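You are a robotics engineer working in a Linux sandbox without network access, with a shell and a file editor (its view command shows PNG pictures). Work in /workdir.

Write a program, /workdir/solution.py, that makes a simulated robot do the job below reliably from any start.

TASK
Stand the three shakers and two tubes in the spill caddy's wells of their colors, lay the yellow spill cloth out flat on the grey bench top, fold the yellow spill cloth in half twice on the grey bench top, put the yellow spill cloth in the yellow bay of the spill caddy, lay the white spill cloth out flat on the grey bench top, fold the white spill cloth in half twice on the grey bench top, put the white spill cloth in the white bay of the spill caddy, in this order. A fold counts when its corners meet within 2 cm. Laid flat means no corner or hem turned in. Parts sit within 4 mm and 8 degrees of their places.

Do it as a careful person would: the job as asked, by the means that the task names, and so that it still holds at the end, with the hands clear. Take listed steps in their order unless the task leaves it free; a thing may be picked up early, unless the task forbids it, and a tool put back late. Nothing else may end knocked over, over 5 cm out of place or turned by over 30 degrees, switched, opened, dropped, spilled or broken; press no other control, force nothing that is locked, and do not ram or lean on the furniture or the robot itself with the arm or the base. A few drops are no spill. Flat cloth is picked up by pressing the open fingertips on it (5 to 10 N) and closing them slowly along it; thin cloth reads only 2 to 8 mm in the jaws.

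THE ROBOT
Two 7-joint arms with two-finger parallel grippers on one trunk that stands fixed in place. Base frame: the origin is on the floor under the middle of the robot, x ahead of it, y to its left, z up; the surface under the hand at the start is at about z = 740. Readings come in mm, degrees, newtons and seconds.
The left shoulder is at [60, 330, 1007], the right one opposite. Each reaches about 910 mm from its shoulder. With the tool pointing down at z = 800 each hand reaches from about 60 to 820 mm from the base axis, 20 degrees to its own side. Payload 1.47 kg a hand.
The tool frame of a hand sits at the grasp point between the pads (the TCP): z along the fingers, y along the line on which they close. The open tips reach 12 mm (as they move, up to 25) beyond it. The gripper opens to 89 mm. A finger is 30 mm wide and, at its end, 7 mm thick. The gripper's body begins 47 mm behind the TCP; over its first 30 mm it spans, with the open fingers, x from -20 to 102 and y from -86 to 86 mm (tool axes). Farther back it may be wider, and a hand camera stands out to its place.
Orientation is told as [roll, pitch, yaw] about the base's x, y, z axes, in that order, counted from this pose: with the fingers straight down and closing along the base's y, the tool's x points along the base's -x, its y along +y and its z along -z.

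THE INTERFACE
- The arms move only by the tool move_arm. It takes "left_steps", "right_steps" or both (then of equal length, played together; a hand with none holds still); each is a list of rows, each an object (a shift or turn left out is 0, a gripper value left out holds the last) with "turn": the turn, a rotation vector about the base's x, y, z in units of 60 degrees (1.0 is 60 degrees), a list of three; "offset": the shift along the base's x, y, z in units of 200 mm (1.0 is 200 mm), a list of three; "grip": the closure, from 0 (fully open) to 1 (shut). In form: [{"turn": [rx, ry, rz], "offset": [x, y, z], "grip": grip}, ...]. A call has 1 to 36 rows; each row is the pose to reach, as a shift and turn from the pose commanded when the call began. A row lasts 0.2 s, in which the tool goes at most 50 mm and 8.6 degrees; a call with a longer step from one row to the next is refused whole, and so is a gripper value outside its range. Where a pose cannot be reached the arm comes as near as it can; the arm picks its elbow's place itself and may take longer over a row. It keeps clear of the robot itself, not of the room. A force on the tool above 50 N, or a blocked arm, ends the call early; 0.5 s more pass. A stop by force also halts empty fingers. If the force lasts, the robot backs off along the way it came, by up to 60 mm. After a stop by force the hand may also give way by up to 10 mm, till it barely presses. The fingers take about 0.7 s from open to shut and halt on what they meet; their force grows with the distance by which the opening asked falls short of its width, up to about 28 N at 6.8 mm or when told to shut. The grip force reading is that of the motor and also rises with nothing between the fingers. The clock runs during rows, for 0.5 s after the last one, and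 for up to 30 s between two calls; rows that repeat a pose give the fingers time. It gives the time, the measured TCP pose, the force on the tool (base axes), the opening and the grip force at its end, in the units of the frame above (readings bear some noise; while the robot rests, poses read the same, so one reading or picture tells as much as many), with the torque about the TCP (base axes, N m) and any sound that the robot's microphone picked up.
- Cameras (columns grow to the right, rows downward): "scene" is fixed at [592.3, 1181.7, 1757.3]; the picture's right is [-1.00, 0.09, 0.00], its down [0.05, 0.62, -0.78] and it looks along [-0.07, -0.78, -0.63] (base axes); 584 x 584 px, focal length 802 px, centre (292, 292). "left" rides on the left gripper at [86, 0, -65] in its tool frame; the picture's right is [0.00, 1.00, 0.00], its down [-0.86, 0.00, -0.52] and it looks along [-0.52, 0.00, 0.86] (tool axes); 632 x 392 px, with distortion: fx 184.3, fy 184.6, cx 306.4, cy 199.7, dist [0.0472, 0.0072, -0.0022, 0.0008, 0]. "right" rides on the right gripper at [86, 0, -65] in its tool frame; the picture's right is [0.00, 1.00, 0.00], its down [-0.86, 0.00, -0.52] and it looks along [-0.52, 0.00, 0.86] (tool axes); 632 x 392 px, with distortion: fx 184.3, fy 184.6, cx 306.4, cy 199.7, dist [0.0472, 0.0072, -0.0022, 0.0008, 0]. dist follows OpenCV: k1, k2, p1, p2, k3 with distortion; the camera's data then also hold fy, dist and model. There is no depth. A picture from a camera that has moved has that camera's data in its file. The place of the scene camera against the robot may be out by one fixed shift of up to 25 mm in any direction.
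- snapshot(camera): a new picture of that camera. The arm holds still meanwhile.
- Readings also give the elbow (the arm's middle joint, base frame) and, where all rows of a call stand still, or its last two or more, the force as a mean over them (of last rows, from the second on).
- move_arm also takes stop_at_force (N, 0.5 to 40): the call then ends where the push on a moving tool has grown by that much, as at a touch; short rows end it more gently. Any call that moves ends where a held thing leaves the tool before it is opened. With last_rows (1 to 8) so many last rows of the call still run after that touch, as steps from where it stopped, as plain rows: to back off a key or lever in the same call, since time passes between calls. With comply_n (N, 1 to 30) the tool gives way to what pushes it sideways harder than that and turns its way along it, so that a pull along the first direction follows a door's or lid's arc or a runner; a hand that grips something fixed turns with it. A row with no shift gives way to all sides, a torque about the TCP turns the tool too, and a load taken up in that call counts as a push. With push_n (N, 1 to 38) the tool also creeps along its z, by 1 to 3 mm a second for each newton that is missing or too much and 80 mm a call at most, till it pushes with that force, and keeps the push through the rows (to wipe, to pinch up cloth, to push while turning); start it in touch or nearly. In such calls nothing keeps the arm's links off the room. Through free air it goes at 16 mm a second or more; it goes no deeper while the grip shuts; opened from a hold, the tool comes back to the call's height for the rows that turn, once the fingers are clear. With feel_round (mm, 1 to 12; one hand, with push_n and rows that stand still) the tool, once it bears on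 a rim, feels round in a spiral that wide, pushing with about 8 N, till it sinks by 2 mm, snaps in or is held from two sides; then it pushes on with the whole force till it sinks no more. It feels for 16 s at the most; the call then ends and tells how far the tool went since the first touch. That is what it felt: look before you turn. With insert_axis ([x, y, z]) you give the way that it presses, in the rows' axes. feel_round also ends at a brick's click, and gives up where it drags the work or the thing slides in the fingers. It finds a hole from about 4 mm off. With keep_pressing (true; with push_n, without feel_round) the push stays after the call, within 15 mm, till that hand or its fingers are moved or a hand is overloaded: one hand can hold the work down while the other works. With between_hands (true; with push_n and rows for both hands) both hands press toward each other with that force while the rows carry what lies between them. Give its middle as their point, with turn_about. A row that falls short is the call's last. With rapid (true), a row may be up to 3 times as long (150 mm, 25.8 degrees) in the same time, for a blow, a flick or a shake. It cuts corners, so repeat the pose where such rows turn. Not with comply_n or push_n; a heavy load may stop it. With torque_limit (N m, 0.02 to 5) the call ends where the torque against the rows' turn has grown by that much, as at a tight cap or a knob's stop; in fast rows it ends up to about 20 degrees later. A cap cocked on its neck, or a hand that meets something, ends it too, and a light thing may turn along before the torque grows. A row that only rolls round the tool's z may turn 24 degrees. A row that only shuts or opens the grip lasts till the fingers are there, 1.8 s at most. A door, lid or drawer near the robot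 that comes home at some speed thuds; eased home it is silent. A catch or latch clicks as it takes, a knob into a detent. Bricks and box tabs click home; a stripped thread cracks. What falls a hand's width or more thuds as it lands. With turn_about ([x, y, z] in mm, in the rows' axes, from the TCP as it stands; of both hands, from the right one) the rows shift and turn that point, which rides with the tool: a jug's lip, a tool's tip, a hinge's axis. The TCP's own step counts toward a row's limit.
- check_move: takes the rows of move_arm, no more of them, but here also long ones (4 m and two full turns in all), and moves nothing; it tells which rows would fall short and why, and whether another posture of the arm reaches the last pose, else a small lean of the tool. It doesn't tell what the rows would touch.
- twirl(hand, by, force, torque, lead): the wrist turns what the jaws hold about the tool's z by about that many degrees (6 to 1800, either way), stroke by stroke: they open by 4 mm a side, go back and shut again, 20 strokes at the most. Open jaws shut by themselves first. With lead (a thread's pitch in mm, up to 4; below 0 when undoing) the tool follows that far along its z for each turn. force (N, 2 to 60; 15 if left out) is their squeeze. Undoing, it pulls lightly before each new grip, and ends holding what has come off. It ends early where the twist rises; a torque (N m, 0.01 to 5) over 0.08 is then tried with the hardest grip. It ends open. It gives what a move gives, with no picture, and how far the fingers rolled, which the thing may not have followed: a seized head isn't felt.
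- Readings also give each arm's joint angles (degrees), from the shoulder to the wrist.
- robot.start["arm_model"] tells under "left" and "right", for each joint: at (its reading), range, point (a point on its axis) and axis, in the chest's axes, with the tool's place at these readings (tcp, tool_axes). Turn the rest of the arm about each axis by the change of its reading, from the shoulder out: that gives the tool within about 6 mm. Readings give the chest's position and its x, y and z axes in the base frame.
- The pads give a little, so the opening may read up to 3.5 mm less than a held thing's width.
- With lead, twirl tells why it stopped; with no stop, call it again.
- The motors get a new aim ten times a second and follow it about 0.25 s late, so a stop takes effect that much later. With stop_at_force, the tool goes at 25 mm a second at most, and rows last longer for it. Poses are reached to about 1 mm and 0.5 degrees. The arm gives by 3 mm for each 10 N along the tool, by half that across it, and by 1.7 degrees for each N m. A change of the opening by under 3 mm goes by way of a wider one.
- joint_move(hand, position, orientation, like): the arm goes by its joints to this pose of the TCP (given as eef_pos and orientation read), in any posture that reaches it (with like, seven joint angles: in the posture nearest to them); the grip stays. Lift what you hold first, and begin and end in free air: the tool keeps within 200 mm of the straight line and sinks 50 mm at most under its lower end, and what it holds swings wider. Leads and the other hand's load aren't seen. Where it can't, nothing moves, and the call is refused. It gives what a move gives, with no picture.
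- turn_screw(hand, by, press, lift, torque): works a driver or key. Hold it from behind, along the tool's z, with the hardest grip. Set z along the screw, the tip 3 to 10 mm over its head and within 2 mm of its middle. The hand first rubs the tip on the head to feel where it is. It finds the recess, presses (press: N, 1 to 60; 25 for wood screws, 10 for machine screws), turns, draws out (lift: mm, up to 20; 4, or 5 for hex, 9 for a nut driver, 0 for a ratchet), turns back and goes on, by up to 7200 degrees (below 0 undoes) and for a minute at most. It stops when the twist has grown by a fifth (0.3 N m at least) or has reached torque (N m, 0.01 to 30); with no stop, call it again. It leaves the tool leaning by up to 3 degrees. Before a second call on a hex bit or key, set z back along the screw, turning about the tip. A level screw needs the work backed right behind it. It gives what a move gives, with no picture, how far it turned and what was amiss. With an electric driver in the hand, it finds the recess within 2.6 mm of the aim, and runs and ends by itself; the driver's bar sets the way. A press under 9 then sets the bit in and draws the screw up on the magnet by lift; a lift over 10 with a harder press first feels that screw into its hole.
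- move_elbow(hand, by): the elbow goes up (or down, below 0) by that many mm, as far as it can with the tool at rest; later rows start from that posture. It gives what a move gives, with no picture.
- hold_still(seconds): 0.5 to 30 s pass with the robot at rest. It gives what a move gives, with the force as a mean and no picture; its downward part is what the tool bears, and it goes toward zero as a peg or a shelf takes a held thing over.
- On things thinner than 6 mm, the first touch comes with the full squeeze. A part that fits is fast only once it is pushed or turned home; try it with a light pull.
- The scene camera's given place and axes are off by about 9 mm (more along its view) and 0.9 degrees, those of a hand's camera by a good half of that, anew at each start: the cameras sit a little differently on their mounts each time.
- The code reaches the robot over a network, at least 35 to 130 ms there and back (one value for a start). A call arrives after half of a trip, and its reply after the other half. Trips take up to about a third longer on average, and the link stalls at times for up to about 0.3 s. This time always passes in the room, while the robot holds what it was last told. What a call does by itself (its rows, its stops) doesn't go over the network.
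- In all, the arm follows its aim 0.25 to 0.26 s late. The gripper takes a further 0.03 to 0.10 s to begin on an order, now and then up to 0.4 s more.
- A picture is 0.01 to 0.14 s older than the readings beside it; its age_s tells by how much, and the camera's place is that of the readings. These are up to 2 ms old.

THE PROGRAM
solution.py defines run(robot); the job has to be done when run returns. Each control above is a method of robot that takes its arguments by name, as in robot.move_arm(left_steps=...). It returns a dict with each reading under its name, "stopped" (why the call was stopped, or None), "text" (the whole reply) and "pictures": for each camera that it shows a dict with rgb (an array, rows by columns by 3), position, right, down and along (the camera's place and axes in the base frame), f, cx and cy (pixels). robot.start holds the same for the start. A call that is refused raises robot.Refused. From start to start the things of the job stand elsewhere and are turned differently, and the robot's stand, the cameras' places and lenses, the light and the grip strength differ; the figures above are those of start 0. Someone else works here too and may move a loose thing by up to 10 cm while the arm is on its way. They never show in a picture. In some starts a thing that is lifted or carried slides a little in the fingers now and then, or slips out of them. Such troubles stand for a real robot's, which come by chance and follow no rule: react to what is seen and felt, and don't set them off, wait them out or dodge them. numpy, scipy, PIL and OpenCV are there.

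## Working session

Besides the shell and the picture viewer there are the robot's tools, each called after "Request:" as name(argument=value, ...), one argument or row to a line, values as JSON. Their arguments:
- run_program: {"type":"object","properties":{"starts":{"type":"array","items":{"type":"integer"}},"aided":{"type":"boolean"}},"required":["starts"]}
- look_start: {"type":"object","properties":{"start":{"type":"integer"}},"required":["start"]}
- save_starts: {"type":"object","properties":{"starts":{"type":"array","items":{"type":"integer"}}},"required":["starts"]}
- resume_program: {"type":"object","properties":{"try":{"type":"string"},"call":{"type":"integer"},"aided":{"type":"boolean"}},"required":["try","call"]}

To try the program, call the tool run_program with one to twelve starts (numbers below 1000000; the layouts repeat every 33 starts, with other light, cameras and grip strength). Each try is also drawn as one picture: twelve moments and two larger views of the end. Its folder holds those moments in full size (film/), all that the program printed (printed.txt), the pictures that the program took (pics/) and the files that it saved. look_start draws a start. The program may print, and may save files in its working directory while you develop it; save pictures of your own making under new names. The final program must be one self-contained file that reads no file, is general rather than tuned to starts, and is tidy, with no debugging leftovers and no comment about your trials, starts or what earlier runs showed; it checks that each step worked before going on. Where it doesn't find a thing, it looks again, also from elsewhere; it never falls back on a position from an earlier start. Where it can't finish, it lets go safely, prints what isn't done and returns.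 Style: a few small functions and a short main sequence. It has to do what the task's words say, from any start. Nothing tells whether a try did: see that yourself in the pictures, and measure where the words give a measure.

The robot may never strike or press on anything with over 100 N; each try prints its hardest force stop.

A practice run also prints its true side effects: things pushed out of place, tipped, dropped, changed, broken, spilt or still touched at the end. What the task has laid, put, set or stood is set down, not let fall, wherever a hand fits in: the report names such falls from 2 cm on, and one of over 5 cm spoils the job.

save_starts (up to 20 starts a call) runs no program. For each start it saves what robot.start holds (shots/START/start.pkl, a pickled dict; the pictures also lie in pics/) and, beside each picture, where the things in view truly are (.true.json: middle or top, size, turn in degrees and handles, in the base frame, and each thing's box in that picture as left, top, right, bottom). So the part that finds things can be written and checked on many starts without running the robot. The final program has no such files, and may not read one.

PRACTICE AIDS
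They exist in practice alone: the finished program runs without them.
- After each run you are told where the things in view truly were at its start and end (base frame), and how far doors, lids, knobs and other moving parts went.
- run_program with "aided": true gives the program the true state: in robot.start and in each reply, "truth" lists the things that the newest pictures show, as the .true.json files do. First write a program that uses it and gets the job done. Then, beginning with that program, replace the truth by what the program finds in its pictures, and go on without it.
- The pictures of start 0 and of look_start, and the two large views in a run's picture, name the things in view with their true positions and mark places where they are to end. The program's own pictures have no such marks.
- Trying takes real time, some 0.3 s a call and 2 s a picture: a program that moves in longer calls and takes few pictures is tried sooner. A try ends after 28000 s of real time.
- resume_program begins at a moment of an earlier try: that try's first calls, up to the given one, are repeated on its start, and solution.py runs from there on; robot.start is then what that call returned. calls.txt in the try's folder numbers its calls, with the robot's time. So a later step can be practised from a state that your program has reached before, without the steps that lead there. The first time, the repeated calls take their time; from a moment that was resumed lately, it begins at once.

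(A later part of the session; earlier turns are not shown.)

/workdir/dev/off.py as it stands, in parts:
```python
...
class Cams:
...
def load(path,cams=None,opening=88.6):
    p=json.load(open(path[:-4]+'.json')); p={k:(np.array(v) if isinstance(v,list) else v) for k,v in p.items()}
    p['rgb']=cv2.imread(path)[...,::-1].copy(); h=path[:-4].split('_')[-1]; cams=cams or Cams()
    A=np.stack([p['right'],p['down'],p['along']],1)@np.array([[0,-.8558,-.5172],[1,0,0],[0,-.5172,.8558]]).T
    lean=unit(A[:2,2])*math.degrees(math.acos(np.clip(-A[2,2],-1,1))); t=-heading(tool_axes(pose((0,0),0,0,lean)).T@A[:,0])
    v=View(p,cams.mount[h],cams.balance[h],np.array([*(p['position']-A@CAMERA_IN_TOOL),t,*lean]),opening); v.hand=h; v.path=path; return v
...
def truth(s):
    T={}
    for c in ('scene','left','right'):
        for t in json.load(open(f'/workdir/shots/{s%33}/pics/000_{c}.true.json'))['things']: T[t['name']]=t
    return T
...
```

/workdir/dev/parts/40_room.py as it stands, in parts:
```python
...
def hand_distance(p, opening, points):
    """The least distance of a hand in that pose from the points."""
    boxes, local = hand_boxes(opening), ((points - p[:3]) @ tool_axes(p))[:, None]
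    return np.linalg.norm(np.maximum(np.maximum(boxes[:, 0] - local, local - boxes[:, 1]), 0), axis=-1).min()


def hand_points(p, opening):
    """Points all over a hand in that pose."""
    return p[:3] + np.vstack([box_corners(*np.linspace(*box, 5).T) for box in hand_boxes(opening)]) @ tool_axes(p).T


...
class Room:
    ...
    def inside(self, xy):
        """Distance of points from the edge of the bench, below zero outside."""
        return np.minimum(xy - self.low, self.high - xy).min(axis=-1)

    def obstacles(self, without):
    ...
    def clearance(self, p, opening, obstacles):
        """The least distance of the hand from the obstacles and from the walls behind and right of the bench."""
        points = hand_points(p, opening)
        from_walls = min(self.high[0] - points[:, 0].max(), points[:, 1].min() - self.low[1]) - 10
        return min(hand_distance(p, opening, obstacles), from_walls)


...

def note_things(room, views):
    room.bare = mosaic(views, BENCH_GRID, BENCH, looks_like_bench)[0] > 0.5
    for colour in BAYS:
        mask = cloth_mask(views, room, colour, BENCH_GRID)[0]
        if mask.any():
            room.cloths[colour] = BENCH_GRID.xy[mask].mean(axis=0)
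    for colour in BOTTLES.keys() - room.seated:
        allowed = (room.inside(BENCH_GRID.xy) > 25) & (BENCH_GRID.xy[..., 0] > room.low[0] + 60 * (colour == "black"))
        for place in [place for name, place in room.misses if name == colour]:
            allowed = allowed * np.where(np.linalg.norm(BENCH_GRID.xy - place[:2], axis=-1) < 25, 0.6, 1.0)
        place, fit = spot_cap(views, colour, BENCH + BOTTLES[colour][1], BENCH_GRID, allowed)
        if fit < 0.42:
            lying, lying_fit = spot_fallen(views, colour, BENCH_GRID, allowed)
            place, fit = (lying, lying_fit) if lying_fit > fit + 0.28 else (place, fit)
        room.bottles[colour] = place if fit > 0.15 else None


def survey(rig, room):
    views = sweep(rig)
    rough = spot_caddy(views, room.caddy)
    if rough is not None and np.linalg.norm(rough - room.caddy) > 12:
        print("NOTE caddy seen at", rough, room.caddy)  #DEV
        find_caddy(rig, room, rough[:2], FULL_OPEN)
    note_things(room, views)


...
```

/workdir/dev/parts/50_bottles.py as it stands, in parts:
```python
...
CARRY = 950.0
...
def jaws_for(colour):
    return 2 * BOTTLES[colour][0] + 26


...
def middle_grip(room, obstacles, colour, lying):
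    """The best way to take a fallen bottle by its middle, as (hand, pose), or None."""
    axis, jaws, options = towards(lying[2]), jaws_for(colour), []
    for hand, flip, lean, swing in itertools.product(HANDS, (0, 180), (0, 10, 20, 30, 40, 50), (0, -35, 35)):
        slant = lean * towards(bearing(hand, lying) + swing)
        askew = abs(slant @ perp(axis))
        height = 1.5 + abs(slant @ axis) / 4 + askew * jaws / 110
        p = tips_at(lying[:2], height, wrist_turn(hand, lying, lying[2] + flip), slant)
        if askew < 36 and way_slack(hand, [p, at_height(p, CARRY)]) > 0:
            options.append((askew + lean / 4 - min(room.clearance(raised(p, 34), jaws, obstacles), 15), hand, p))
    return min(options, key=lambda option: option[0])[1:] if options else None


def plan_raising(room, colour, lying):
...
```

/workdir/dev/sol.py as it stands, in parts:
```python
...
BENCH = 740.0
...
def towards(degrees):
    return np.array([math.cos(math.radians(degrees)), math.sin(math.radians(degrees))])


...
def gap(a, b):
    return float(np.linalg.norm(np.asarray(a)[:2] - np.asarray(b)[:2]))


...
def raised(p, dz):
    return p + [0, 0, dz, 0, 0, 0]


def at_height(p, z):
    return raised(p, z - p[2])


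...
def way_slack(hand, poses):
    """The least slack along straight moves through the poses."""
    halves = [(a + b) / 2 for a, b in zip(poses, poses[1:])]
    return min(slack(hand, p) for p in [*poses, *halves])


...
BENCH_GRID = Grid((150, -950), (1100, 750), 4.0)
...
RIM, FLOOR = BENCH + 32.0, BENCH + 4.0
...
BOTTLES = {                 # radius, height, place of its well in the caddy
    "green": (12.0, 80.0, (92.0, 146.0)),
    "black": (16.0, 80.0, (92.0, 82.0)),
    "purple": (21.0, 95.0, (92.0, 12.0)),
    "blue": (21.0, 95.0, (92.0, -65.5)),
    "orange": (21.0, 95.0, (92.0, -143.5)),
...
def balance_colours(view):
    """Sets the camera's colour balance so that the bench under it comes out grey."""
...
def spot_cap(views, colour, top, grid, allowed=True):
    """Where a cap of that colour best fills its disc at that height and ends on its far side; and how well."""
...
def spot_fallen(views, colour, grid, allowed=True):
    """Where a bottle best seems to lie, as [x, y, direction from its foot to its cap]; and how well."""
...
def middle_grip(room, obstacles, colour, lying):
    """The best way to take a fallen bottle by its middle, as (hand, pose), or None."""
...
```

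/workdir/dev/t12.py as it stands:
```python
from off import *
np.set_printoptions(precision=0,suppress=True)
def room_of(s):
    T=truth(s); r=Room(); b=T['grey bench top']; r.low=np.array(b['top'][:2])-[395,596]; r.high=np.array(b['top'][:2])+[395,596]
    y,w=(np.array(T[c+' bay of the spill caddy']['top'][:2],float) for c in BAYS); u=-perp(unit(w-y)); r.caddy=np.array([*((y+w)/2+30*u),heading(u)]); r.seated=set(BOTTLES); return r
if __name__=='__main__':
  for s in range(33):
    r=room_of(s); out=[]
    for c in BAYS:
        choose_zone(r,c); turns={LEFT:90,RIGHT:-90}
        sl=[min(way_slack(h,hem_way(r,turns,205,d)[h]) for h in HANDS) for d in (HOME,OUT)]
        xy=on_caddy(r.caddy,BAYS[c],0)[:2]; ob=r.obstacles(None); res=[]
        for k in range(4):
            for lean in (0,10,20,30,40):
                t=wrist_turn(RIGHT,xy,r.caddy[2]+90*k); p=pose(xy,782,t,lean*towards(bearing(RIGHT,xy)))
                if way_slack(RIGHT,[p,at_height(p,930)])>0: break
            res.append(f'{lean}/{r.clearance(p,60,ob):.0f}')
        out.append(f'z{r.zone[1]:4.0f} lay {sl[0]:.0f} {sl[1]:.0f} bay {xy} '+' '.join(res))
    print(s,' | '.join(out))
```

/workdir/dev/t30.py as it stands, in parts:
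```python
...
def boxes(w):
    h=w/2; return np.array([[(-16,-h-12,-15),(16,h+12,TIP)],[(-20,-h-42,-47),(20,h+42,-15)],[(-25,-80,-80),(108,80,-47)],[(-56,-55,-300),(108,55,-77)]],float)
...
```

```bash
cd /workdir; grep -n "def coloured" -A22 dev/parts/20_view.py; grep -n "def mosaic" -A22 dev/parts/20_view.py; cat dev/mont.py; cat dev/t32.py | head -30
```

```text
104:def coloured(rgb, colour):
105-    hue, saturation = hue_and_saturation(rgb)
106-    if colour == "black":
107-        value = rgb.max(-1)
108-        surroundings = cv2.morphologyEx(value, cv2.MORPH_CLOSE, np.ones((25, 25), np.uint8))
109-        usual = np.median(value[value > 0.5 * np.percentile(value, 90)])
110-        return (value < 0.68 * np.minimum(surroundings, 1.12 * usual)) & (saturation < 0.3)
111-    middle, spread, least = HUES[colour]
112-    return (abs(wrap(hue - middle)) < spread) & (saturation > least) & (rgb.max(-1) > 25)
113-
114-
115-def warmth(rgb):
116-    """Log ratio of red to blue: zero on the bench, whatever the shade, and above it on white cloth."""
117-    return np.log(rgb[..., 0] / rgb[..., 2])
118-
119-
120-def mosaic(views, grid, z, feature):
121-    """Mean of a feature over the views, each counting by how steeply it looks; and where any of them sees."""
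122-    points = grid.at(z)
123-    total, weights = 0.0, 0.0
124-    for view in views:
125-        rgb, seen = view.sample(points)
126-        weight = seen * np.maximum(view.steepness(points) - 0.35, 0) ** 4
120:def mosaic(views, grid, z, feature):
121-    """Mean of a feature over the views, each counting by how steeply it looks; and where any of them sees."""
122-    points = grid.at(z)
123-    total, weights = 0.0, 0.0
124-    for view in views:
125-        rgb, seen = view.sample(points)
126-        weight = seen * np.maximum(view.steepness(points) - 0.35, 0) ** 4
127-        total, weights = total + weight * feature(rgb), weights + weight
128-    return (total / np.maximum(weights, 1e-12)).astype(np.float32), weights > 0
129-
130-
131-def biggest_blob(mask):
132-    labels, count = ndimage.label(mask)
133-    return labels == 1 + np.argmax(np.bincount(labels.ravel(), minlength=2)[1:]) if count else mask
134-
135-
136-def edge_match(view, centre, feature, shape, search):
137-    """Slides an outline over the level of `centre`, to where the feature steps up most on entering it.
138-
139-    shape(offsets) gives the signed distance from the outline and which parts of it count.
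140-    Returns the place and the height of the step, which is zero if the outline is out of sight.
141-    """
142-    size, step = 36.0, 0.75
import sys, numpy as np, cv2
def mont(ims, cols, scale=1.0):
    ims=[cv2.resize(i,None,fx=scale,fy=scale,interpolation=cv2.INTER_AREA if scale<1 else cv2.INTER_CUBIC) if scale!=1 else i for i in ims]
    h=max(i.shape[0] for i in ims); w=max(i.shape[1] for i in ims)
    rows=(len(ims)+cols-1)//cols
    out=np.zeros((rows*h,cols*w,3),np.uint8)
    for k,i in enumerate(ims):
        if i.ndim==2: i=cv2.cvtColor(i,cv2.COLOR_GRAY2BGR)
        out[k//cols*h:k//cols*h+i.shape[0],k%cols*w:k%cols*w+i.shape[1]]=i
    return out
if __name__=='__main__':
    out,cols,scale=sys.argv[1],int(sys.argv[2]),float(sys.argv[3])
    ims=[]
    for f in sys.argv[4:]:
        i=cv2.imread(f); cv2.putText(i,f[-28:],(4,16),0,0.5,(0,0,255),1); ims.append(i)
    cv2.imwrite(out,mont(ims,cols,scale))
from off import *
from t12 import room_of
import time
def one(s):
    T=truth(s); out=[]; rng=np.random.default_rng(s)
    for trial in range(6):
        r=room_of(s); r.seated=set(); xy=BENCH_GRID.xy; r.bare=(r.inside(xy)>0)&(beyond_caddy(r.caddy,xy)>0)
        for n,t in T.items():
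            if 'spill cloth' in n: r.bare&=np.linalg.norm(xy-t['centre'][:2],axis=-1)>95
            c=n.split()[0]
            if c in BOTTLES and ('shaker' in n or 'tube' in n): r.bottles[c]=np.array(t['centre'][:2],float); r.bare&=np.linalg.norm(xy-r.bottles[c],axis=-1)>30
        order=list(rng.permutation(list(BOTTLES))); k=0 if trial<3 else rng.integers(1,5); r.seated=set(order[:k]); c=order[k]
        for _ in range(99):
            p=r.bottles[c]+rng.random()*(r.well(c)-r.bottles[c])+rng.normal(0,55,2)
            if all(gap(p,r.well(n) if n in r.seated else r.bottles[n])>70 for n in BOTTLES if n!=c) and beyond_caddy(r.caddy,p)>30: break
        lying=np.array([*p,rng.uniform(0,360)]); r.bottles[c]=None; log=''
        for it in range(5):
            t=time.process_time(); plan=plan_raising(r,c,lying); t=time.process_time()-t
            if plan is None: log+='N'; break
            hand,pick,put=plan
            sl=way_slack(hand,[at_height(pick,CARRY),*np.linspace(at_height(pick,CARRY),pose(put,CARRY,put[3]),5),*np.linspace(pose(put,CARRY,put[3]),at_height(put,CARRY),5),put])
            if sl<-8: print(s,hand,pick.round(),put.round(),[round(slack(hand,p)) for p in [*np.linspace(at_height(pick,CARRY),pose(put,CARRY,put[3]),5),*np.linspace(pose(put,CARRY,put[3]),at_height(put,CARRY),5)[1:]]],'direct',round(way_slack(hand,list(np.linspace(at_height(pick,CARRY),at_height(put,CARRY),5)))))
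            log+=hand[0]+(f'({sl:.0f})' if sl<-3 else '')+(f'[{t:.0f}s]' if t>4 else '')
            if abs(np.linalg.norm(put[4:])-60)<1e-6: log+='S'; break
            lying=np.array([*(put[:2]+rng.normal(0,6,2)),lying[2]+put[3]-pick[3]+rng.normal(0,6)])
        out.append(log)
    return f'{s} '+' '.join(out)
from multiprocessing import Pool
with Pool(8) as p: print(' | '.join(p.map(one,range(33))))
```

```bash
cd /workdir; grep -n "fallen black" runs/031_start18/log.txt | head -2; n=$(grep -n "fallen black" runs/031_start18/log.txt | head -1 | cut -d: -f1); sed -n "$((n-4)),$((n+12))p" runs/031_start18/log.txt | cut -c1-220; ls runs/031_start18/pics/*.png | tail -12 | tr '\n' ' '; sed -n 93,101p runs/031_start490/log.txt | cut -c1-200; ls runs/031_start490/pics/*.png | tail -20 | tr '\n' ' '
```

```text
181:fallen black [ 729.6 -203.2  332. ] 0.7798738479614258
207:fallen black [ 729.3 -204.7  332. ] 0.774712085723877
   #140 t=226.5 rt=350   R12 [668.7, -175.6, 945.4] [0.0, 13.7, -165.6] F[-0.4, -0.6, 0.3] w88.6 g0.0 J[8, 22, 8, 96, -4, 48, 2] E[214, -300, 1261]
   #141 snap pics/170_right.png
   #142 t=228.3 rt=353   R6 [636.9, -257.1, 946.1] [0.1, 14.1, -172.6] F[-0.3, 0.3, 0.8] w88.6 g0.0 J[3, 13, 5, 109, -2, 44, 1] E[173, -321, 1280]
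   #143 snap pics/172_right.png
fallen black [ 729.6 -203.2  332. ] 0.7798738479614258
raising ('right', array([ 729.6, -203.2,  767. ,  -28. ,    0. ,    0. ]), array([534., -22., 770., -28.,   0.,   0.]))
   #144 t=231.6 rt=358   R10 [728.7, -203.6, 884.6] [-0.1, -0.1, 152.0] F[-0.1, 0.2, 0.2] w57.8 g0.0 J[11, 49, 0, 59, 0, 72, 39] E[312, -287, 1158]
   #145 t=235.9 rt=364  {'stop_at_force': 5} R10 [729.7, -202.5, 805.2] [-0.1, 0.0, 152.0] F[1.0, 1.0, 1.0] w57.8 g0.0 J[11, 53, 0, 64, 0, 63, 39] E[322, -281, 1145]
   TEXT stopped in row 8 (right hand): the force on the tool changed by as much as was asked; the commanded pose now lies on the row's line, as far along as the tool got
   #146 t=236.6 rt=365   R1 [729.2, -202.8, 807.7] [-0.1, -0.1, 152.0] F[0.4, 0.6, -0.2] w57.8 g0.0 J[11, 53, 0, 64, 0, 63, 39] E[320, -281, 1140]
   #147 t=238.0 rt=366   R2 [729.3, -202.7, 807.9] [-0.1, -0.1, 152.0] F[-0.5, -0.6, -0.6] w0.1 g22.6 J[11, 53, 0, 64, 0, 63, 39] E[320, -282, 1141]
   #148 t=239.1 rt=367   R1 [729.3, -202.7, 807.9] [-0.1, -0.1, 152.0] F[1.0, 0.7, -0.5] w57.6 g0.0 J[11, 53, 0, 64, 0, 63, 39] E[320, -282, 1141]
   #149 t=241.0 rt=369   R6 [729.0, -203.0, 950.0] [-0.2, 0.0, 152.0] F[0.5, -0.3, 0.2] w57.6 g0.0 J[11, 49, 0, 48, 0, 83, 39] E[309, -285, 1160]
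   #150 t=244.6 rt=372   L11 [411.2, 311.0, 1069.4] [0.2, 13.8, -179.9] F[-1.0, -1.0, 0.2] w89.0 g0.1 J[-6, -37, 7, 136, 5, 66, -1] E[-70, 310, 1274] R11 [460.0, -399.8, 1079.9] [-0.1, 18.1, -179.9] F[-0.3, -0.3, -0.5] w
   #151 snap pics/182_left.png
   #152 snap pics/183_right.png
   #153 t=246.9 rt=376   L8 [600.1, 160.8, 1069.4] [0.2, 40.0, 179.7] F[0.3, -0.5, 0.1] w89.0 g0.0 J[-14, -9, 33, 124, -18, 26, 32] E[66, 306, 1304] R8 [600.1, -220.5, 1070.7] [0.1, 39.7, -179.8] F[0.5, -0.7, -0.2] w88.8
runs/031_start18/pics/313_right.png runs/031_start18/pics/316_left.png runs/031_start18/pics/317_right.png runs/031_start18/pics/320_right.png runs/031_start18/pics/322_right.png runs/031_start18/pics/331_left.png runs/031_start18/pics/332_right.png runs/031_start18/pics/334_left.png runs/031_start18/pics/335_right.png runs/031_start18/pics/338_left.png runs/031_start18/pics/339_right.png runs/031_start18/pics/342_right.png transfer ('black', False) {'black': array([654.8, 374.7])} ('left', array([654.8, 374.7, 805. ,   4.3,   0. ,   0. ]), array([502. , -22. , 805. ,  21.5,   0. ,   0. ]))
   #75 t=129.4 rt=200   R11 [400.4, -450.6, 1029.0] [0.0, 0.0, -179.9] F[-0.8, 0.4, 0.0] w67.9 g0.1 J[-8, -23, -10, 129, -4, 74, -16] E[-9, -329, 1295]
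   #76 t=132.1 rt=203   L11 [654.2, 374.1, 886.0] [-0.1, 0.2, -175.8] F[0.0, 0.3, 0.4] w89.0 g0.0 J[11, 29, -18, 92, 10, 60, -6] E[245, 310, 1236]
   #77 snap pics/097_left.png
seen black [659.5 401.2] [4.3 0.  0. ]
transfer ('black', False) {'black': array([659.5, 401.2])} ('left', array([659.5, 401.2, 805. ,   6.8,   0. ,   0. ]), array([502. , -22. , 805. ,  21.5,   0. ,   0. ]))
   #78 t=134.0 rt=206   L6 [659.4, 401.2, 886.0] [0.2, -0.1, -173.5] F[0.3, 0.3, 0.5] w89.0 g0.0 J[8, 31, -18, 89, 11, 61, -7] E[254, 320, 1232]
   #79 snap pics/099_left.png
seen black None [6.8 0.  0. ]
runs/031_start490/pics/077_right.png runs/031_start490/pics/080_right.png runs/031_start490/pics/087_right.png runs/031_start490/pics/093_right.png runs/031_start490/pics/097_left.png runs/031_start490/pics/099_left.png runs/031_start490/pics/103_left.png runs/031_start490/pics/104_right.png runs/031_start490/pics/107_left.png runs/031_start490/pics/108_right.png runs/031_start490/pics/110_left.png runs/031_start490/pics/111_right.png runs/031_start490/pics/116_right.png runs/031_start490/pics/123_right.png runs/031_start490/pics/129_right.png runs/031_start490/pics/131_right.png runs/031_start490/pics/133_right.png runs/031_start490/pics/135_right.png runs/031_start490/pics/138_right.png runs/031_start490/pics/140_right.png 
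```

```bash
cd /workdir; python3 dev/mont.py dev/view/a.png 2 1.2 runs/031_start18/pics/170_right.png runs/031_start18/pics/172_right.png runs/031_start490/pics/097_left.png runs/031_start490/pics/099_left.png
```

```text
(no output)
```

View /workdir/dev/view/a.png

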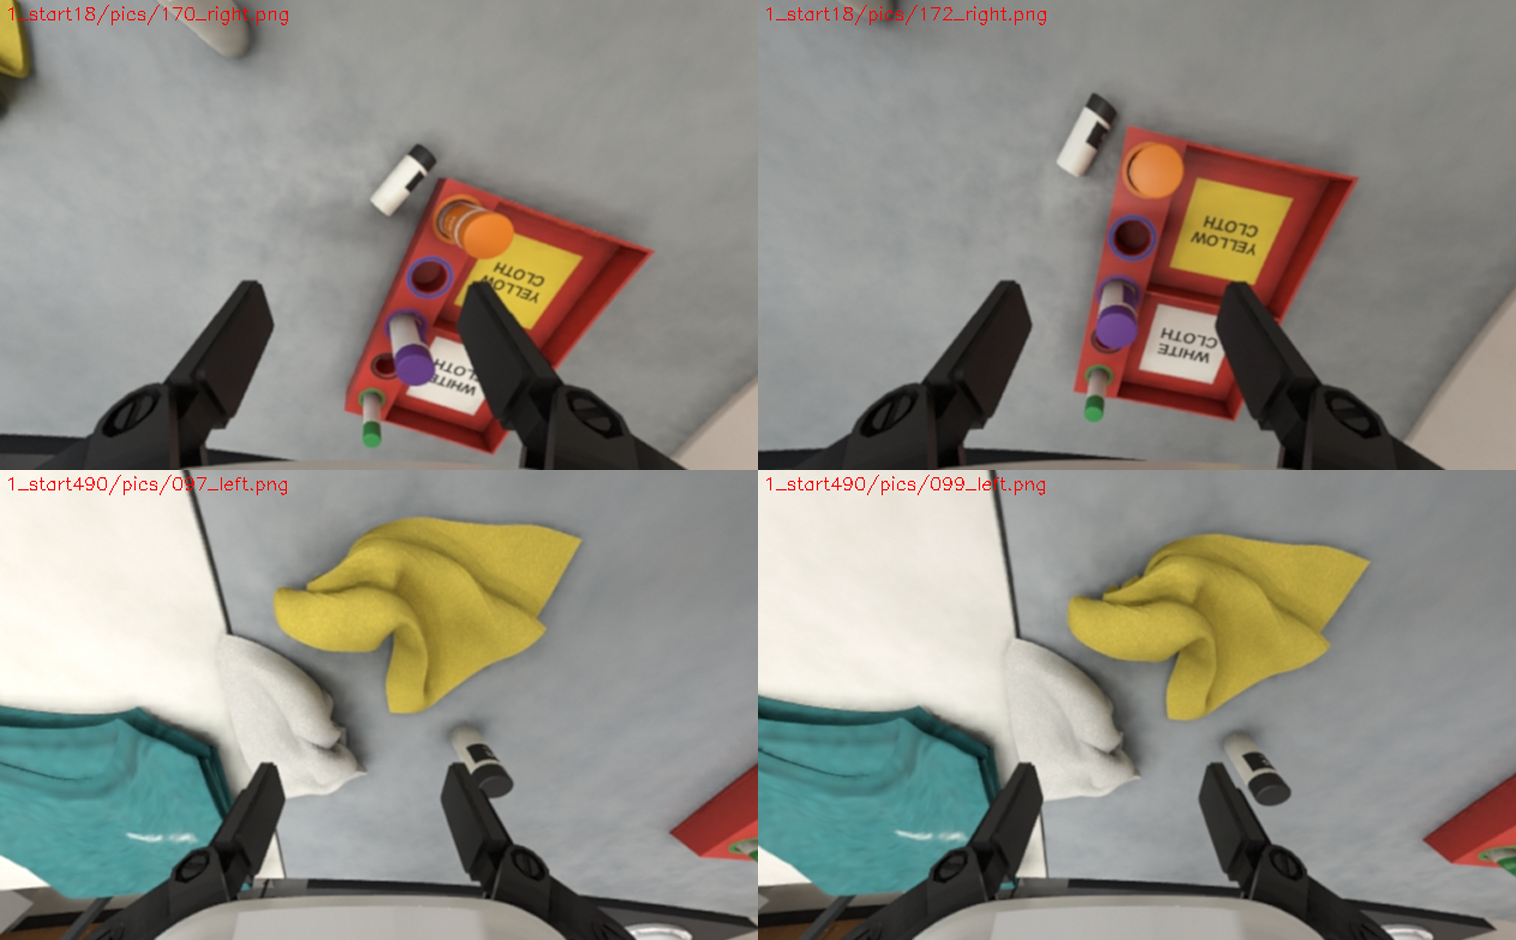

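```bash
cd /workdir; cp -r dev/parts dev/parts_031; python3 - <<'E'
import re
p='dev/parts/40_room.py'; s=open(p).read()
old=s[s.index("    for colour in BOTTLES.keys() - room.seated:\n        allowed"):s.index("def survey(rig, room):")]
new='''    for colour in BOTTLES.keys() - room.seated:
        room.bottles[colour] = spot_bottle(room, views, colour)


'''
s=s.replace(old,new)
s=s.replace('''def note_things(room, views):''','''def spot_bottle(room, views, colour):
    """Where a bottle seems to stand or lie, or None; places that a close look has ruled out count for less."""
    xy, missed = BENCH_GRID.xy, [place for name, place in room.misses if name == colour]
    allowed = (room.inside(xy) > 25) & (xy[..., 0] > room.low[0] + 60 * (colour == "black"))
    weights = {fallen: 1.0 * allowed for fallen in (False, True)}
    for place in missed:
        weights[len(place) == 3][np.linalg.norm(xy - place[:2], axis=-1) < 25] *= 0.6
    place, fit = spot_cap(views, colour, BENCH + BOTTLES[colour][1], BENCH_GRID, weights[False])
    if fit < 0.42 or missed:
        lying, lying_fit = spot_fallen(views, colour, BENCH_GRID, weights[True])
        print("NOTE spot", colour, place, fit, lying, lying_fit, len(missed))  #DEV
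        if lying_fit > fit + 0.28 / (1 + len(missed)):
            place, fit = lying, lying_fit
    return place if fit > 0.15 else None


def note_things(room, views):''')
open(p,'w').write(s)
p='dev/parts/50_bottles.py'; s=open(p).read()
old=s[s.index("        if askew < 36 and way_slack"):s.index("    return min(options, key=lambda option: option[0])[1:]")]
new='''        if askew < 36 and way_slack(hand, [p, at_height(p, CARRY)]) > 0:
            free = min(room.clearance(raised(q, lift), jaws, obstacles) for q, lift in [(p, 34)])
            cramped = room.clearance(p, jaws, obstacles[obstacles[:, 2] > RIM + 1]) if any(obstacles[:, 2] > RIM + 1) else 99
            options.append((askew + lean / 4 - min(free, 15) + 40 * (cramped < 2) + 8 * room.chance.random(), hand, p))
'''
new='''        if askew < 36 and way_slack(hand, [p, at_height(p, CARRY)]) > 0:
            free = min(room.clearance(raised(p, 34), jaws, obstacles), room.clearance(p, jaws, tall), 15)
            options.append((askew + lean / 4 - free + 30 * (free < 2) + 8 * room.chance.random(), hand, p))
'''
s=s.replace(old,new)
s=s.replace('''    axis, jaws, options = towards(lying[2]), jaws_for(colour), []
''','''    axis, jaws, options = towards(lying[2]), jaws_for(colour), []
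    tall = obstacles[obstacles[:, 2] > RIM + 1]
''')
open(p,'w').write(s)
p='dev/parts/40_room.py'; s=open(p).read()
s=s.replace("np.maximum(np.maximum(boxes[:, 0] - local, local - boxes[:, 1]), 0), axis=-1).min()","np.maximum(np.maximum(boxes[:, 0] - local, local - boxes[:, 1]), 0), axis=-1).min()")
old=s[s.index("    return np.linalg.norm(np.maximum(np.maximum(boxes[:, 0] - local"):s.index("def hand_points")]
new='''    outside = np.maximum(np.maximum(boxes[:, 0] - local, local - boxes[:, 1]), 0)
    return np.linalg.norm(outside, axis=-1).min(initial=np.inf)


'''
s=s.replace(old,new)
open(p,'w').write(s)
E
sh dev/final.sh; cat dev/off.py | head -50; grep -n "snap" runs/031_start22/log.txt | tail -22 | tr '\n' ' '; grep -n "^bench\|FORCED" runs/031_start18/log.txt;  n=$(grep -n "seen black" runs/031_start18/log.txt | head -1 | cut -d: -f1); sed -n "$((n)),$((n+12))p" runs/031_start18/log.txt | cut -c1-160
```

```text
unused globals []
lines 1989 longest 120
import sys,glob,json,cv2,pickle,os; sys.path.insert(0,'/workdir/dev')
from sol import *
from mont import mont
class Cams:
    def __init__(s): s.mount={h:np.zeros(6) for h in HANDS}; s.balance={h:np.ones(3) for h in HANDS}
def load(path,cams=None,opening=88.6):
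    p=json.load(open(path[:-4]+'.json')); p={k:(np.array(v) if isinstance(v,list) else v) for k,v in p.items()}
    p['rgb']=cv2.imread(path)[...,::-1].copy(); h=path[:-4].split('_')[-1]; cams=cams or Cams()
    A=np.stack([p['right'],p['down'],p['along']],1)@np.array([[0,-.8558,-.5172],[1,0,0],[0,-.5172,.8558]]).T
    lean=unit(A[:2,2])*math.degrees(math.acos(np.clip(-A[2,2],-1,1))); t=-heading(tool_axes(pose((0,0),0,0,lean)).T@A[:,0])
    v=View(p,cams.mount[h],cams.balance[h],np.array([*(p['position']-A@CAMERA_IN_TOOL),t,*lean]),opening); v.hand=h; v.path=path; return v
def views(run,cams=None,hand='[lr]'):
    cams=cams or Cams()
    return [load(f,cams) for f in sorted(glob.glob(f'/workdir/runs/{run}/pics/*_{hand}*t.png'))]
def truth(s):
    T={}
    for c in ('scene','left','right'):
        for t in json.load(open(f'/workdir/shots/{s%33}/pics/000_{c}.true.json'))['things']: T[t['name']]=t
    return T
def show(ims,cols,scale=1,name='a'): cv2.imwrite(f'/workdir/dev/view/{name}.png',mont([np.ascontiguousarray(i[...,::-1]) if i.ndim==3 else i for i in ims],cols,scale))
293:   #227 snap pics/262_right.png 295:   #229 snap pics/264_left.png 296:   #230 snap pics/265_right.png 298:   #232 snap pics/267_left.png 299:   #233 snap pics/268_right.png 304:   #237 snap pics/273_right.png 308:   #239 snap pics/275_right.png 312:   #241 snap pics/277_right.png 316:   #244 snap pics/280_left.png 317:   #245 snap pics/281_right.png 319:   #247 snap pics/283_left.png 320:   #248 snap pics/284_right.png 322:   #250 snap pics/287_left.png 323:   #251 snap pics/288_right.png 327:   #254 snap pics/291_left.png 341:   #265 snap pics/303_right.png 343:   #267 snap pics/305_right.png 357:   #278 snap pics/318_left.png 358:   #279 snap pics/319_right.png 360:   #281 snap pics/321_left.png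 361:   #282 snap pics/322_right.png 366:    picture = self.robot.snapshot(camera=hand)["pictures"][hand] 52:FORCED DROP green [ 531.1 -135.7  950.    21.1   -4.2   21.6]
96:FORCED DROP orange [ 639.4 -160.8  950.    17.    19.1   10.9]
seen black [ 723.7 -150.5] [30.  0.  0.]
   #124 t=202.7 rt=309   R3 [722.7, -150.7, 877.9] [0.1, 0.0, -150.0] F[0.4, 0.2, -0.1] w57.7 g0.0 J[18, 51, -5, 56, 4, 73, -17] E[311, -253, 1153]
   #125 t=206.2 rt=313  {'stop_at_force': 5} R7 [722.5, -150.5, 805.0] [0.1, -0.1, -150.0] F[0.3, -0.3, -0.5] w57.7 g0.0 J[18, 55, -5, 62, 4, 64, -17] E[318, -2
   #126 t=207.6 rt=315   R2 [722.3, -150.5, 804.9] [0.1, -0.1, -150.0] F[-0.1, 0.0, -0.8] w31.6 g27.5 J[18, 55, -5, 62, 4, 64, -17] E[318, -251, 1137]
   #127 t=209.5 rt=319   R6 [723.5, -150.0, 950.2] [0.1, -0.1, -150.1] F[1.2, -0.7, -0.3] w31.6 g28.6 J[17, 53, -5, 41, 4, 86, -16] E[314, -261, 1143]
   #128 t=211.9 rt=322   R15 [584.0, -209.4, 951.9] [-0.1, 0.4, -161.4] F[0.0, -1.3, 1.0] w0.3 g22.6 J[22, 14, -10, 103, 3, 63, -8] E[175, -296, 1279]
   TEXT heard: thud
   TEXT stopped in row 10 (right hand): the held thing left the tool; the commanded pose is now the measured one
well black [ 477.4 -253.6] 1.0439131940872866 [ 550.5 -352.9   84.7]
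   #129 t=213.8 rt=325   L7 [379.7, 439.7, 1071.0] [0.0, 13.9, -179.8] F[-0.2, -0.4, 0.3] w89.0 g0.1 J[-1, -40, -15, 137, -7, 69, -12] E[-91, 340, 1264] R7 [429
   #130 t=214.9 rt=326 move_elbow {'hand': 'left', 'by': 150} L0 [379.8, 439.9, 1071.1] [0.0, 13.9, -179.8] F[-0.3, 0.6, 0.3] w89.0 g0.1 J[-15, -39, -5, 137, 1,
   TEXT left hand out of reach, approached as far as the arm can: row 1
   #131 snap pics/159_left.png
```

```bash
cd /workdir/dev; cat > t33.py <<'E'
from off import *
from t12 import room_of
np.set_printoptions(precision=1,suppress=True)
R='/workdir/runs/031_start22/pics/'
for names in (['264_left','265_right','267_left','268_right'],['280_left','281_right','283_left','284_right','287_left','288_right']):
    cams=Cams(); V=[load(R+n+'.png',cams) for n in names]
    for v in V[-2:]: balance_colours(v)
    r=room_of(22)
    for m in ([],[('black',np.array([387,-171,805,0,0,0.]))],[('black',np.array([387,-171,805,0,0,0.])),('black',np.array([408,-151,805,0,0,0.]))]):
        r.misses=m; print(spot_bottle(r,V,'black'))
# standing bottles with a stale miss
import glob
for s in (0,11,26,28,490,4,9,13):
    fs=sorted(glob.glob(f'/workdir/runs/031_start{s}/pics/*t.png'))[:6]; cams=Cams(); V=[load(f,cams) for f in fs]
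    for v in V[-2:]: balance_colours(v)
    r=room_of(s%33); T=truth(s)
    for c in ('black','green','blue'):
        r.misses=[(c,np.array([300,400,805,0,0,0.]))]; p=spot_bottle(r,V,c); t=[x for n,x in T.items() if n.startswith(c) and ('tube' in n or 'shaker' in n)][0]
        print(s,c,len(p),round(gap(p,t['centre'][:2])))
r=room_of(18); r.caddy=np.array([550.5,-352.9,84.7]); r.seated={'green','purple','orange'}; r.bottles={'blue':np.array([817.,5])}
for i in range(4): print(middle_grip(r,r.obstacles('black'),'black',np.array([729.6,-203.2,332])))
r.seated=set(); r.bottles={}; print(middle_grip(r,r.obstacles('black'),'black',np.array([729.6,-203.2,332])))
E
timeout 250 python3 t33.py 2>&1 | cut -c1-150; timeout 200 python3 t32.py
```

```text
[ 413.1 -153.3]
NOTE spot black [ 413.5 -153.2] 0.47770816828576756 [ 398.4 -145.7  216. ] 0.6822503805160522 1
[ 398.4 -145.7  216. ]
NOTE spot black [579.2 459.5] 0.36696218734259317 [ 398.4 -145.7  216. ] 0.6822503805160522 2
[ 398.4 -145.7  216. ]
[633.7 473. ]
NOTE spot black [633.7 473. ] 0.5465709074315539 [ 404.6 -158.4  184. ] 0.6690605878829956 1
[633.7 473. ]
NOTE spot black [633.7 473. ] 0.5465709074315539 [ 404.6 -158.4  184. ] 0.6690605878829956 2
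[ 404.6 -158.4  184. ]
NOTE spot black [728.2  13. ] 0.784110320239384 [525.6 -57.9 288. ] 0.511925220489502 1
0 black 2 5
NOTE spot green [741.9 134.4] 0.7975789778611663 [746.3 137.4 304. ] 0.4132263660430908 1
0 green 2 3
NOTE spot blue [531.3 -62. ] 0.8528670829508108 [ 321.5 -449.1  288. ] 0.3059932291507721 1
0 blue 2 1
NOTE spot black [676.3 107. ] 0.8112696097917296 [682.4 110.9 272. ] 0.5961328744888306 1
11 black 2 2
NOTE spot green [553.5 -24.6] 0.6849642961691627 [ 446.4 -444.6  112. ] 0.3054318130016327 1
11 green 2 3
NOTE spot blue [640.3 -19.8] 0.8543364489609984 [647.5  15.  264. ] 0.4402308464050293 1
11 blue 2 3
NOTE spot black [724.6 151.8] 0.746417194167571 [722.7 413.4   0. ] 0.5104613304138184 1
26 black 2 2
NOTE spot green [703.1  89.6] 0.7512925045118701 [739.2  57.5 168. ] 0.3621722459793091 1
26 green 2 4
NOTE spot blue [636.8  73.7] 0.7586921490516146 [647.1  30.4 112. ] 0.3391228914260864 1
26 blue 2 7
NOTE spot black [589.5 249.4] 0.7888851420602085 [ 646.8 -302.3  272. ] 0.5482246279716492 1
28 black 2 3
NOTE spot green [677.4 138. ] 0.7042009939875307 [ 679.  -213.5   96. ] 0.5365031957626343 1
28 green 2 3
NOTE spot blue [580.7  96.7] 0.8120796511934524 [594.3  58.2 112. ] 0.4558616876602173 1
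28 blue 2 2
NOTE spot black [592.2 251. ] 0.485782816631871 [ 614.4 -317.1   88. ] 0.6206638216972351 1
490 black 2 3
NOTE spot green [677.4 146. ] 0.5776026492010253 [710.8 126.8 168. ] 0.4871130883693695 1
490 green 2 10
NOTE spot blue [571.3 115.6] 0.6878432551287936 [594.  82. 128.] 0.41579321026802063 1
490 blue 2 19
NOTE spot black [606.2 103.1] 0.5132389829805528 [629.   42.3 112. ] 0.5573742389678955 1
4 black 2 4
NOTE spot green [ 627.9 -124.1] 0.6207659083296957 [ 652.2 -121.7  176. ] 0.4382461905479431 1
4 green 2 8
NOTE spot blue [441.4 -41.6] 0.6151507198042523 [445.3  -9.  272. ] 0.4529536962509155 1
4 blue 2 9
NOTE spot black [583.7 143.4] 0.7863463180389887 [ 934.2 -741.9  352. ] 0.44694244861602783 1
9 black 2 4
NOTE spot green [666.6   9.3] 0.7165111013684935 [700.6  25.4 136. ] 0.34403109550476074 1
9 green 2 6
NOTE spot blue [ 809.7 -156.2] 0.8719677426898723 [ 821.4 -156.     0. ] 0.6860637664794922 1
9 blue 2 4
NOTE spot black [719.8 -62.5] 0.7649675281264873 [690.  390.6 280. ] 0.5524959564208984 1
13 black 2 4
NOTE spot green [ 446.7 -142.3] 0.5448022608358943 [ 358.4 -410.6  296. ] 0.32096537947654724 1
13 green 2 3
NOTE spot blue [811.3 -29.2] 0.8521864651228523 [831.8 -17.2  40. ] 0.5119454860687256 1
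13 blue 2 6
('left', array([ 714.9, -191.5,  775.4,  -28. ,   39.1,  -31.1]))
('left', array([ 714.9, -191.5,  775.4,  -28. ,   39.1,  -31.1]))
('left', array([ 714.9, -191.5,  775.4,  -28. ,   39.1,  -31.1]))
('right', array([ 715.2, -196.7,  772.6,  152. ,   36.5,  -16.4]))
('right', array([ 729.6, -203.2,  767. ,  152. ,    0. ,   -0. ]))
18 left [ 361.   -8.  771. -116.   13.   27.] [470. -54. 805. -28.  53. -28.] [137, 149, 151, 139, 124, 188, 151, -9, 88] direct 10
8 right [315. -62. 771. 136.  22. -21.] [534. -54. 805.  45.  42.  43.] [120, 135, 157, 181, 137, 188, 150, -14, 89] direct 89
15 right [491. -86. 771.  20. -28. -10.] [502. -22. 820.  20.  56.  20.] [61, 81, 102, 123, 146, 188, 149, -18, 89] direct 13
15 right [403. -27. 771. 110.  10. -28.] [502. -22. 820.  20.  56.  20.] [136, 148, 161, 155, 146, 188, 149, -18, 89] direct 5
16 right [ 506. -168.  771.  188.   10.   -3.] [374.  42. 774. 218.  10.   3.] [4, 1, -1, -5, -10, -7, -4, -1, 3] direct 3
11 right [621.  36. 771. 169.  29.  -6.] [470.  10. 820.  25.  55.  25.] [100, 121, 132, 142, 151, 188, 149, -20, 89] direct 2
26 right [472.  90. 771. -87.  -2.  30.] [502. -54. 805.  17.  57.  18.] [109, 137, 161, 167, 162, 188, 148, -21, 88] direct 35
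28 right [331.  22. 771. 121.  15. -26.] [502. -22. 805.  20.  56.  20.] [136, 147, 162, 166, 146, 188, 149, -18, 89] direct -5
28 right [290.  -5. 771. 138.  22. -20.] [502. -22. 805.  20.  56.  20.] [125, 138, 158, 181, 146, 188, 149, -18, 89] direct -17
0 right [397.  54. 771.  23. -28. -12.] [470.  42. 820.  27.  53.  27.] [56, 73, 91, 111, 132, 188, 150, -12, 89] direct 2
31 left [ 360.  -30.  771. -123.   16.   25.] [438. -22. 805. -28.  53. -28.] [132, 146, 163, 170, 166, 187, 148, -21, 88] direct -2
0 rr(-12)S lS llS rrS rlS lS | 1 rrS rrS lrS lrS rS rrS | 2 lS lrS llS rlS lS llS | 3 llS rS rlS rrS rrS lrS | 4 rrS rrS llS rS rS rS | 5 lrS llS lrS lS rrS rS | 6 lrS rlS rrS rlS rlS rlS | 7 rlS lrS rlS rS rrS rlS | 8 llS rlS lr(-14)S llS llS rS | 9 rrS lrS rrS llS lS rS | 10 rrS rlS rS rrS rlS rlS | 11 lrS llS lrS r(-20)S rS lrS | 12 rrS rrS lrS rlS rrS lS | 13 llS rS lrS llS rlS r(-5)lS | 14 rlS rS rS rS rrS lrS | 15 rS rlS lrS llS r(-18)S r(-18)S | 16 r(-10)rS lrS rrS rlS lrS llS | 17 rlS rlS rlS rlS lrS lrS | 18 llS llS rS lrS llS ll(-9)S | 19 rrS llS lS rlS lrS lS | 20 rlS rS rS rlS rS rS | 21 rrS rlS r(-5)lS rrS rlS rrS | 22 lrS lrS rS llS lS rS | 23 rlS rrS rrS rS rlS rrS | 24 llS lS llS rS lrS rS | 25 rS rrS rS lrS rlS rS | 26 lrS rrS llS rS lr(-21)S rlS | 27 llS rrS llS rrS rS rrS | 28 lr(-18)S lr(-18)S ll(-7)S lrS lrS l(-7)S | 29 rS llS lrS llS rlS rrS | 30 rrS llS llS lrS llS rrS | 31 rrS lrS lrS lrS rS ll(-21)S | 32 rlS rrS rS rrS rrS rlS
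```

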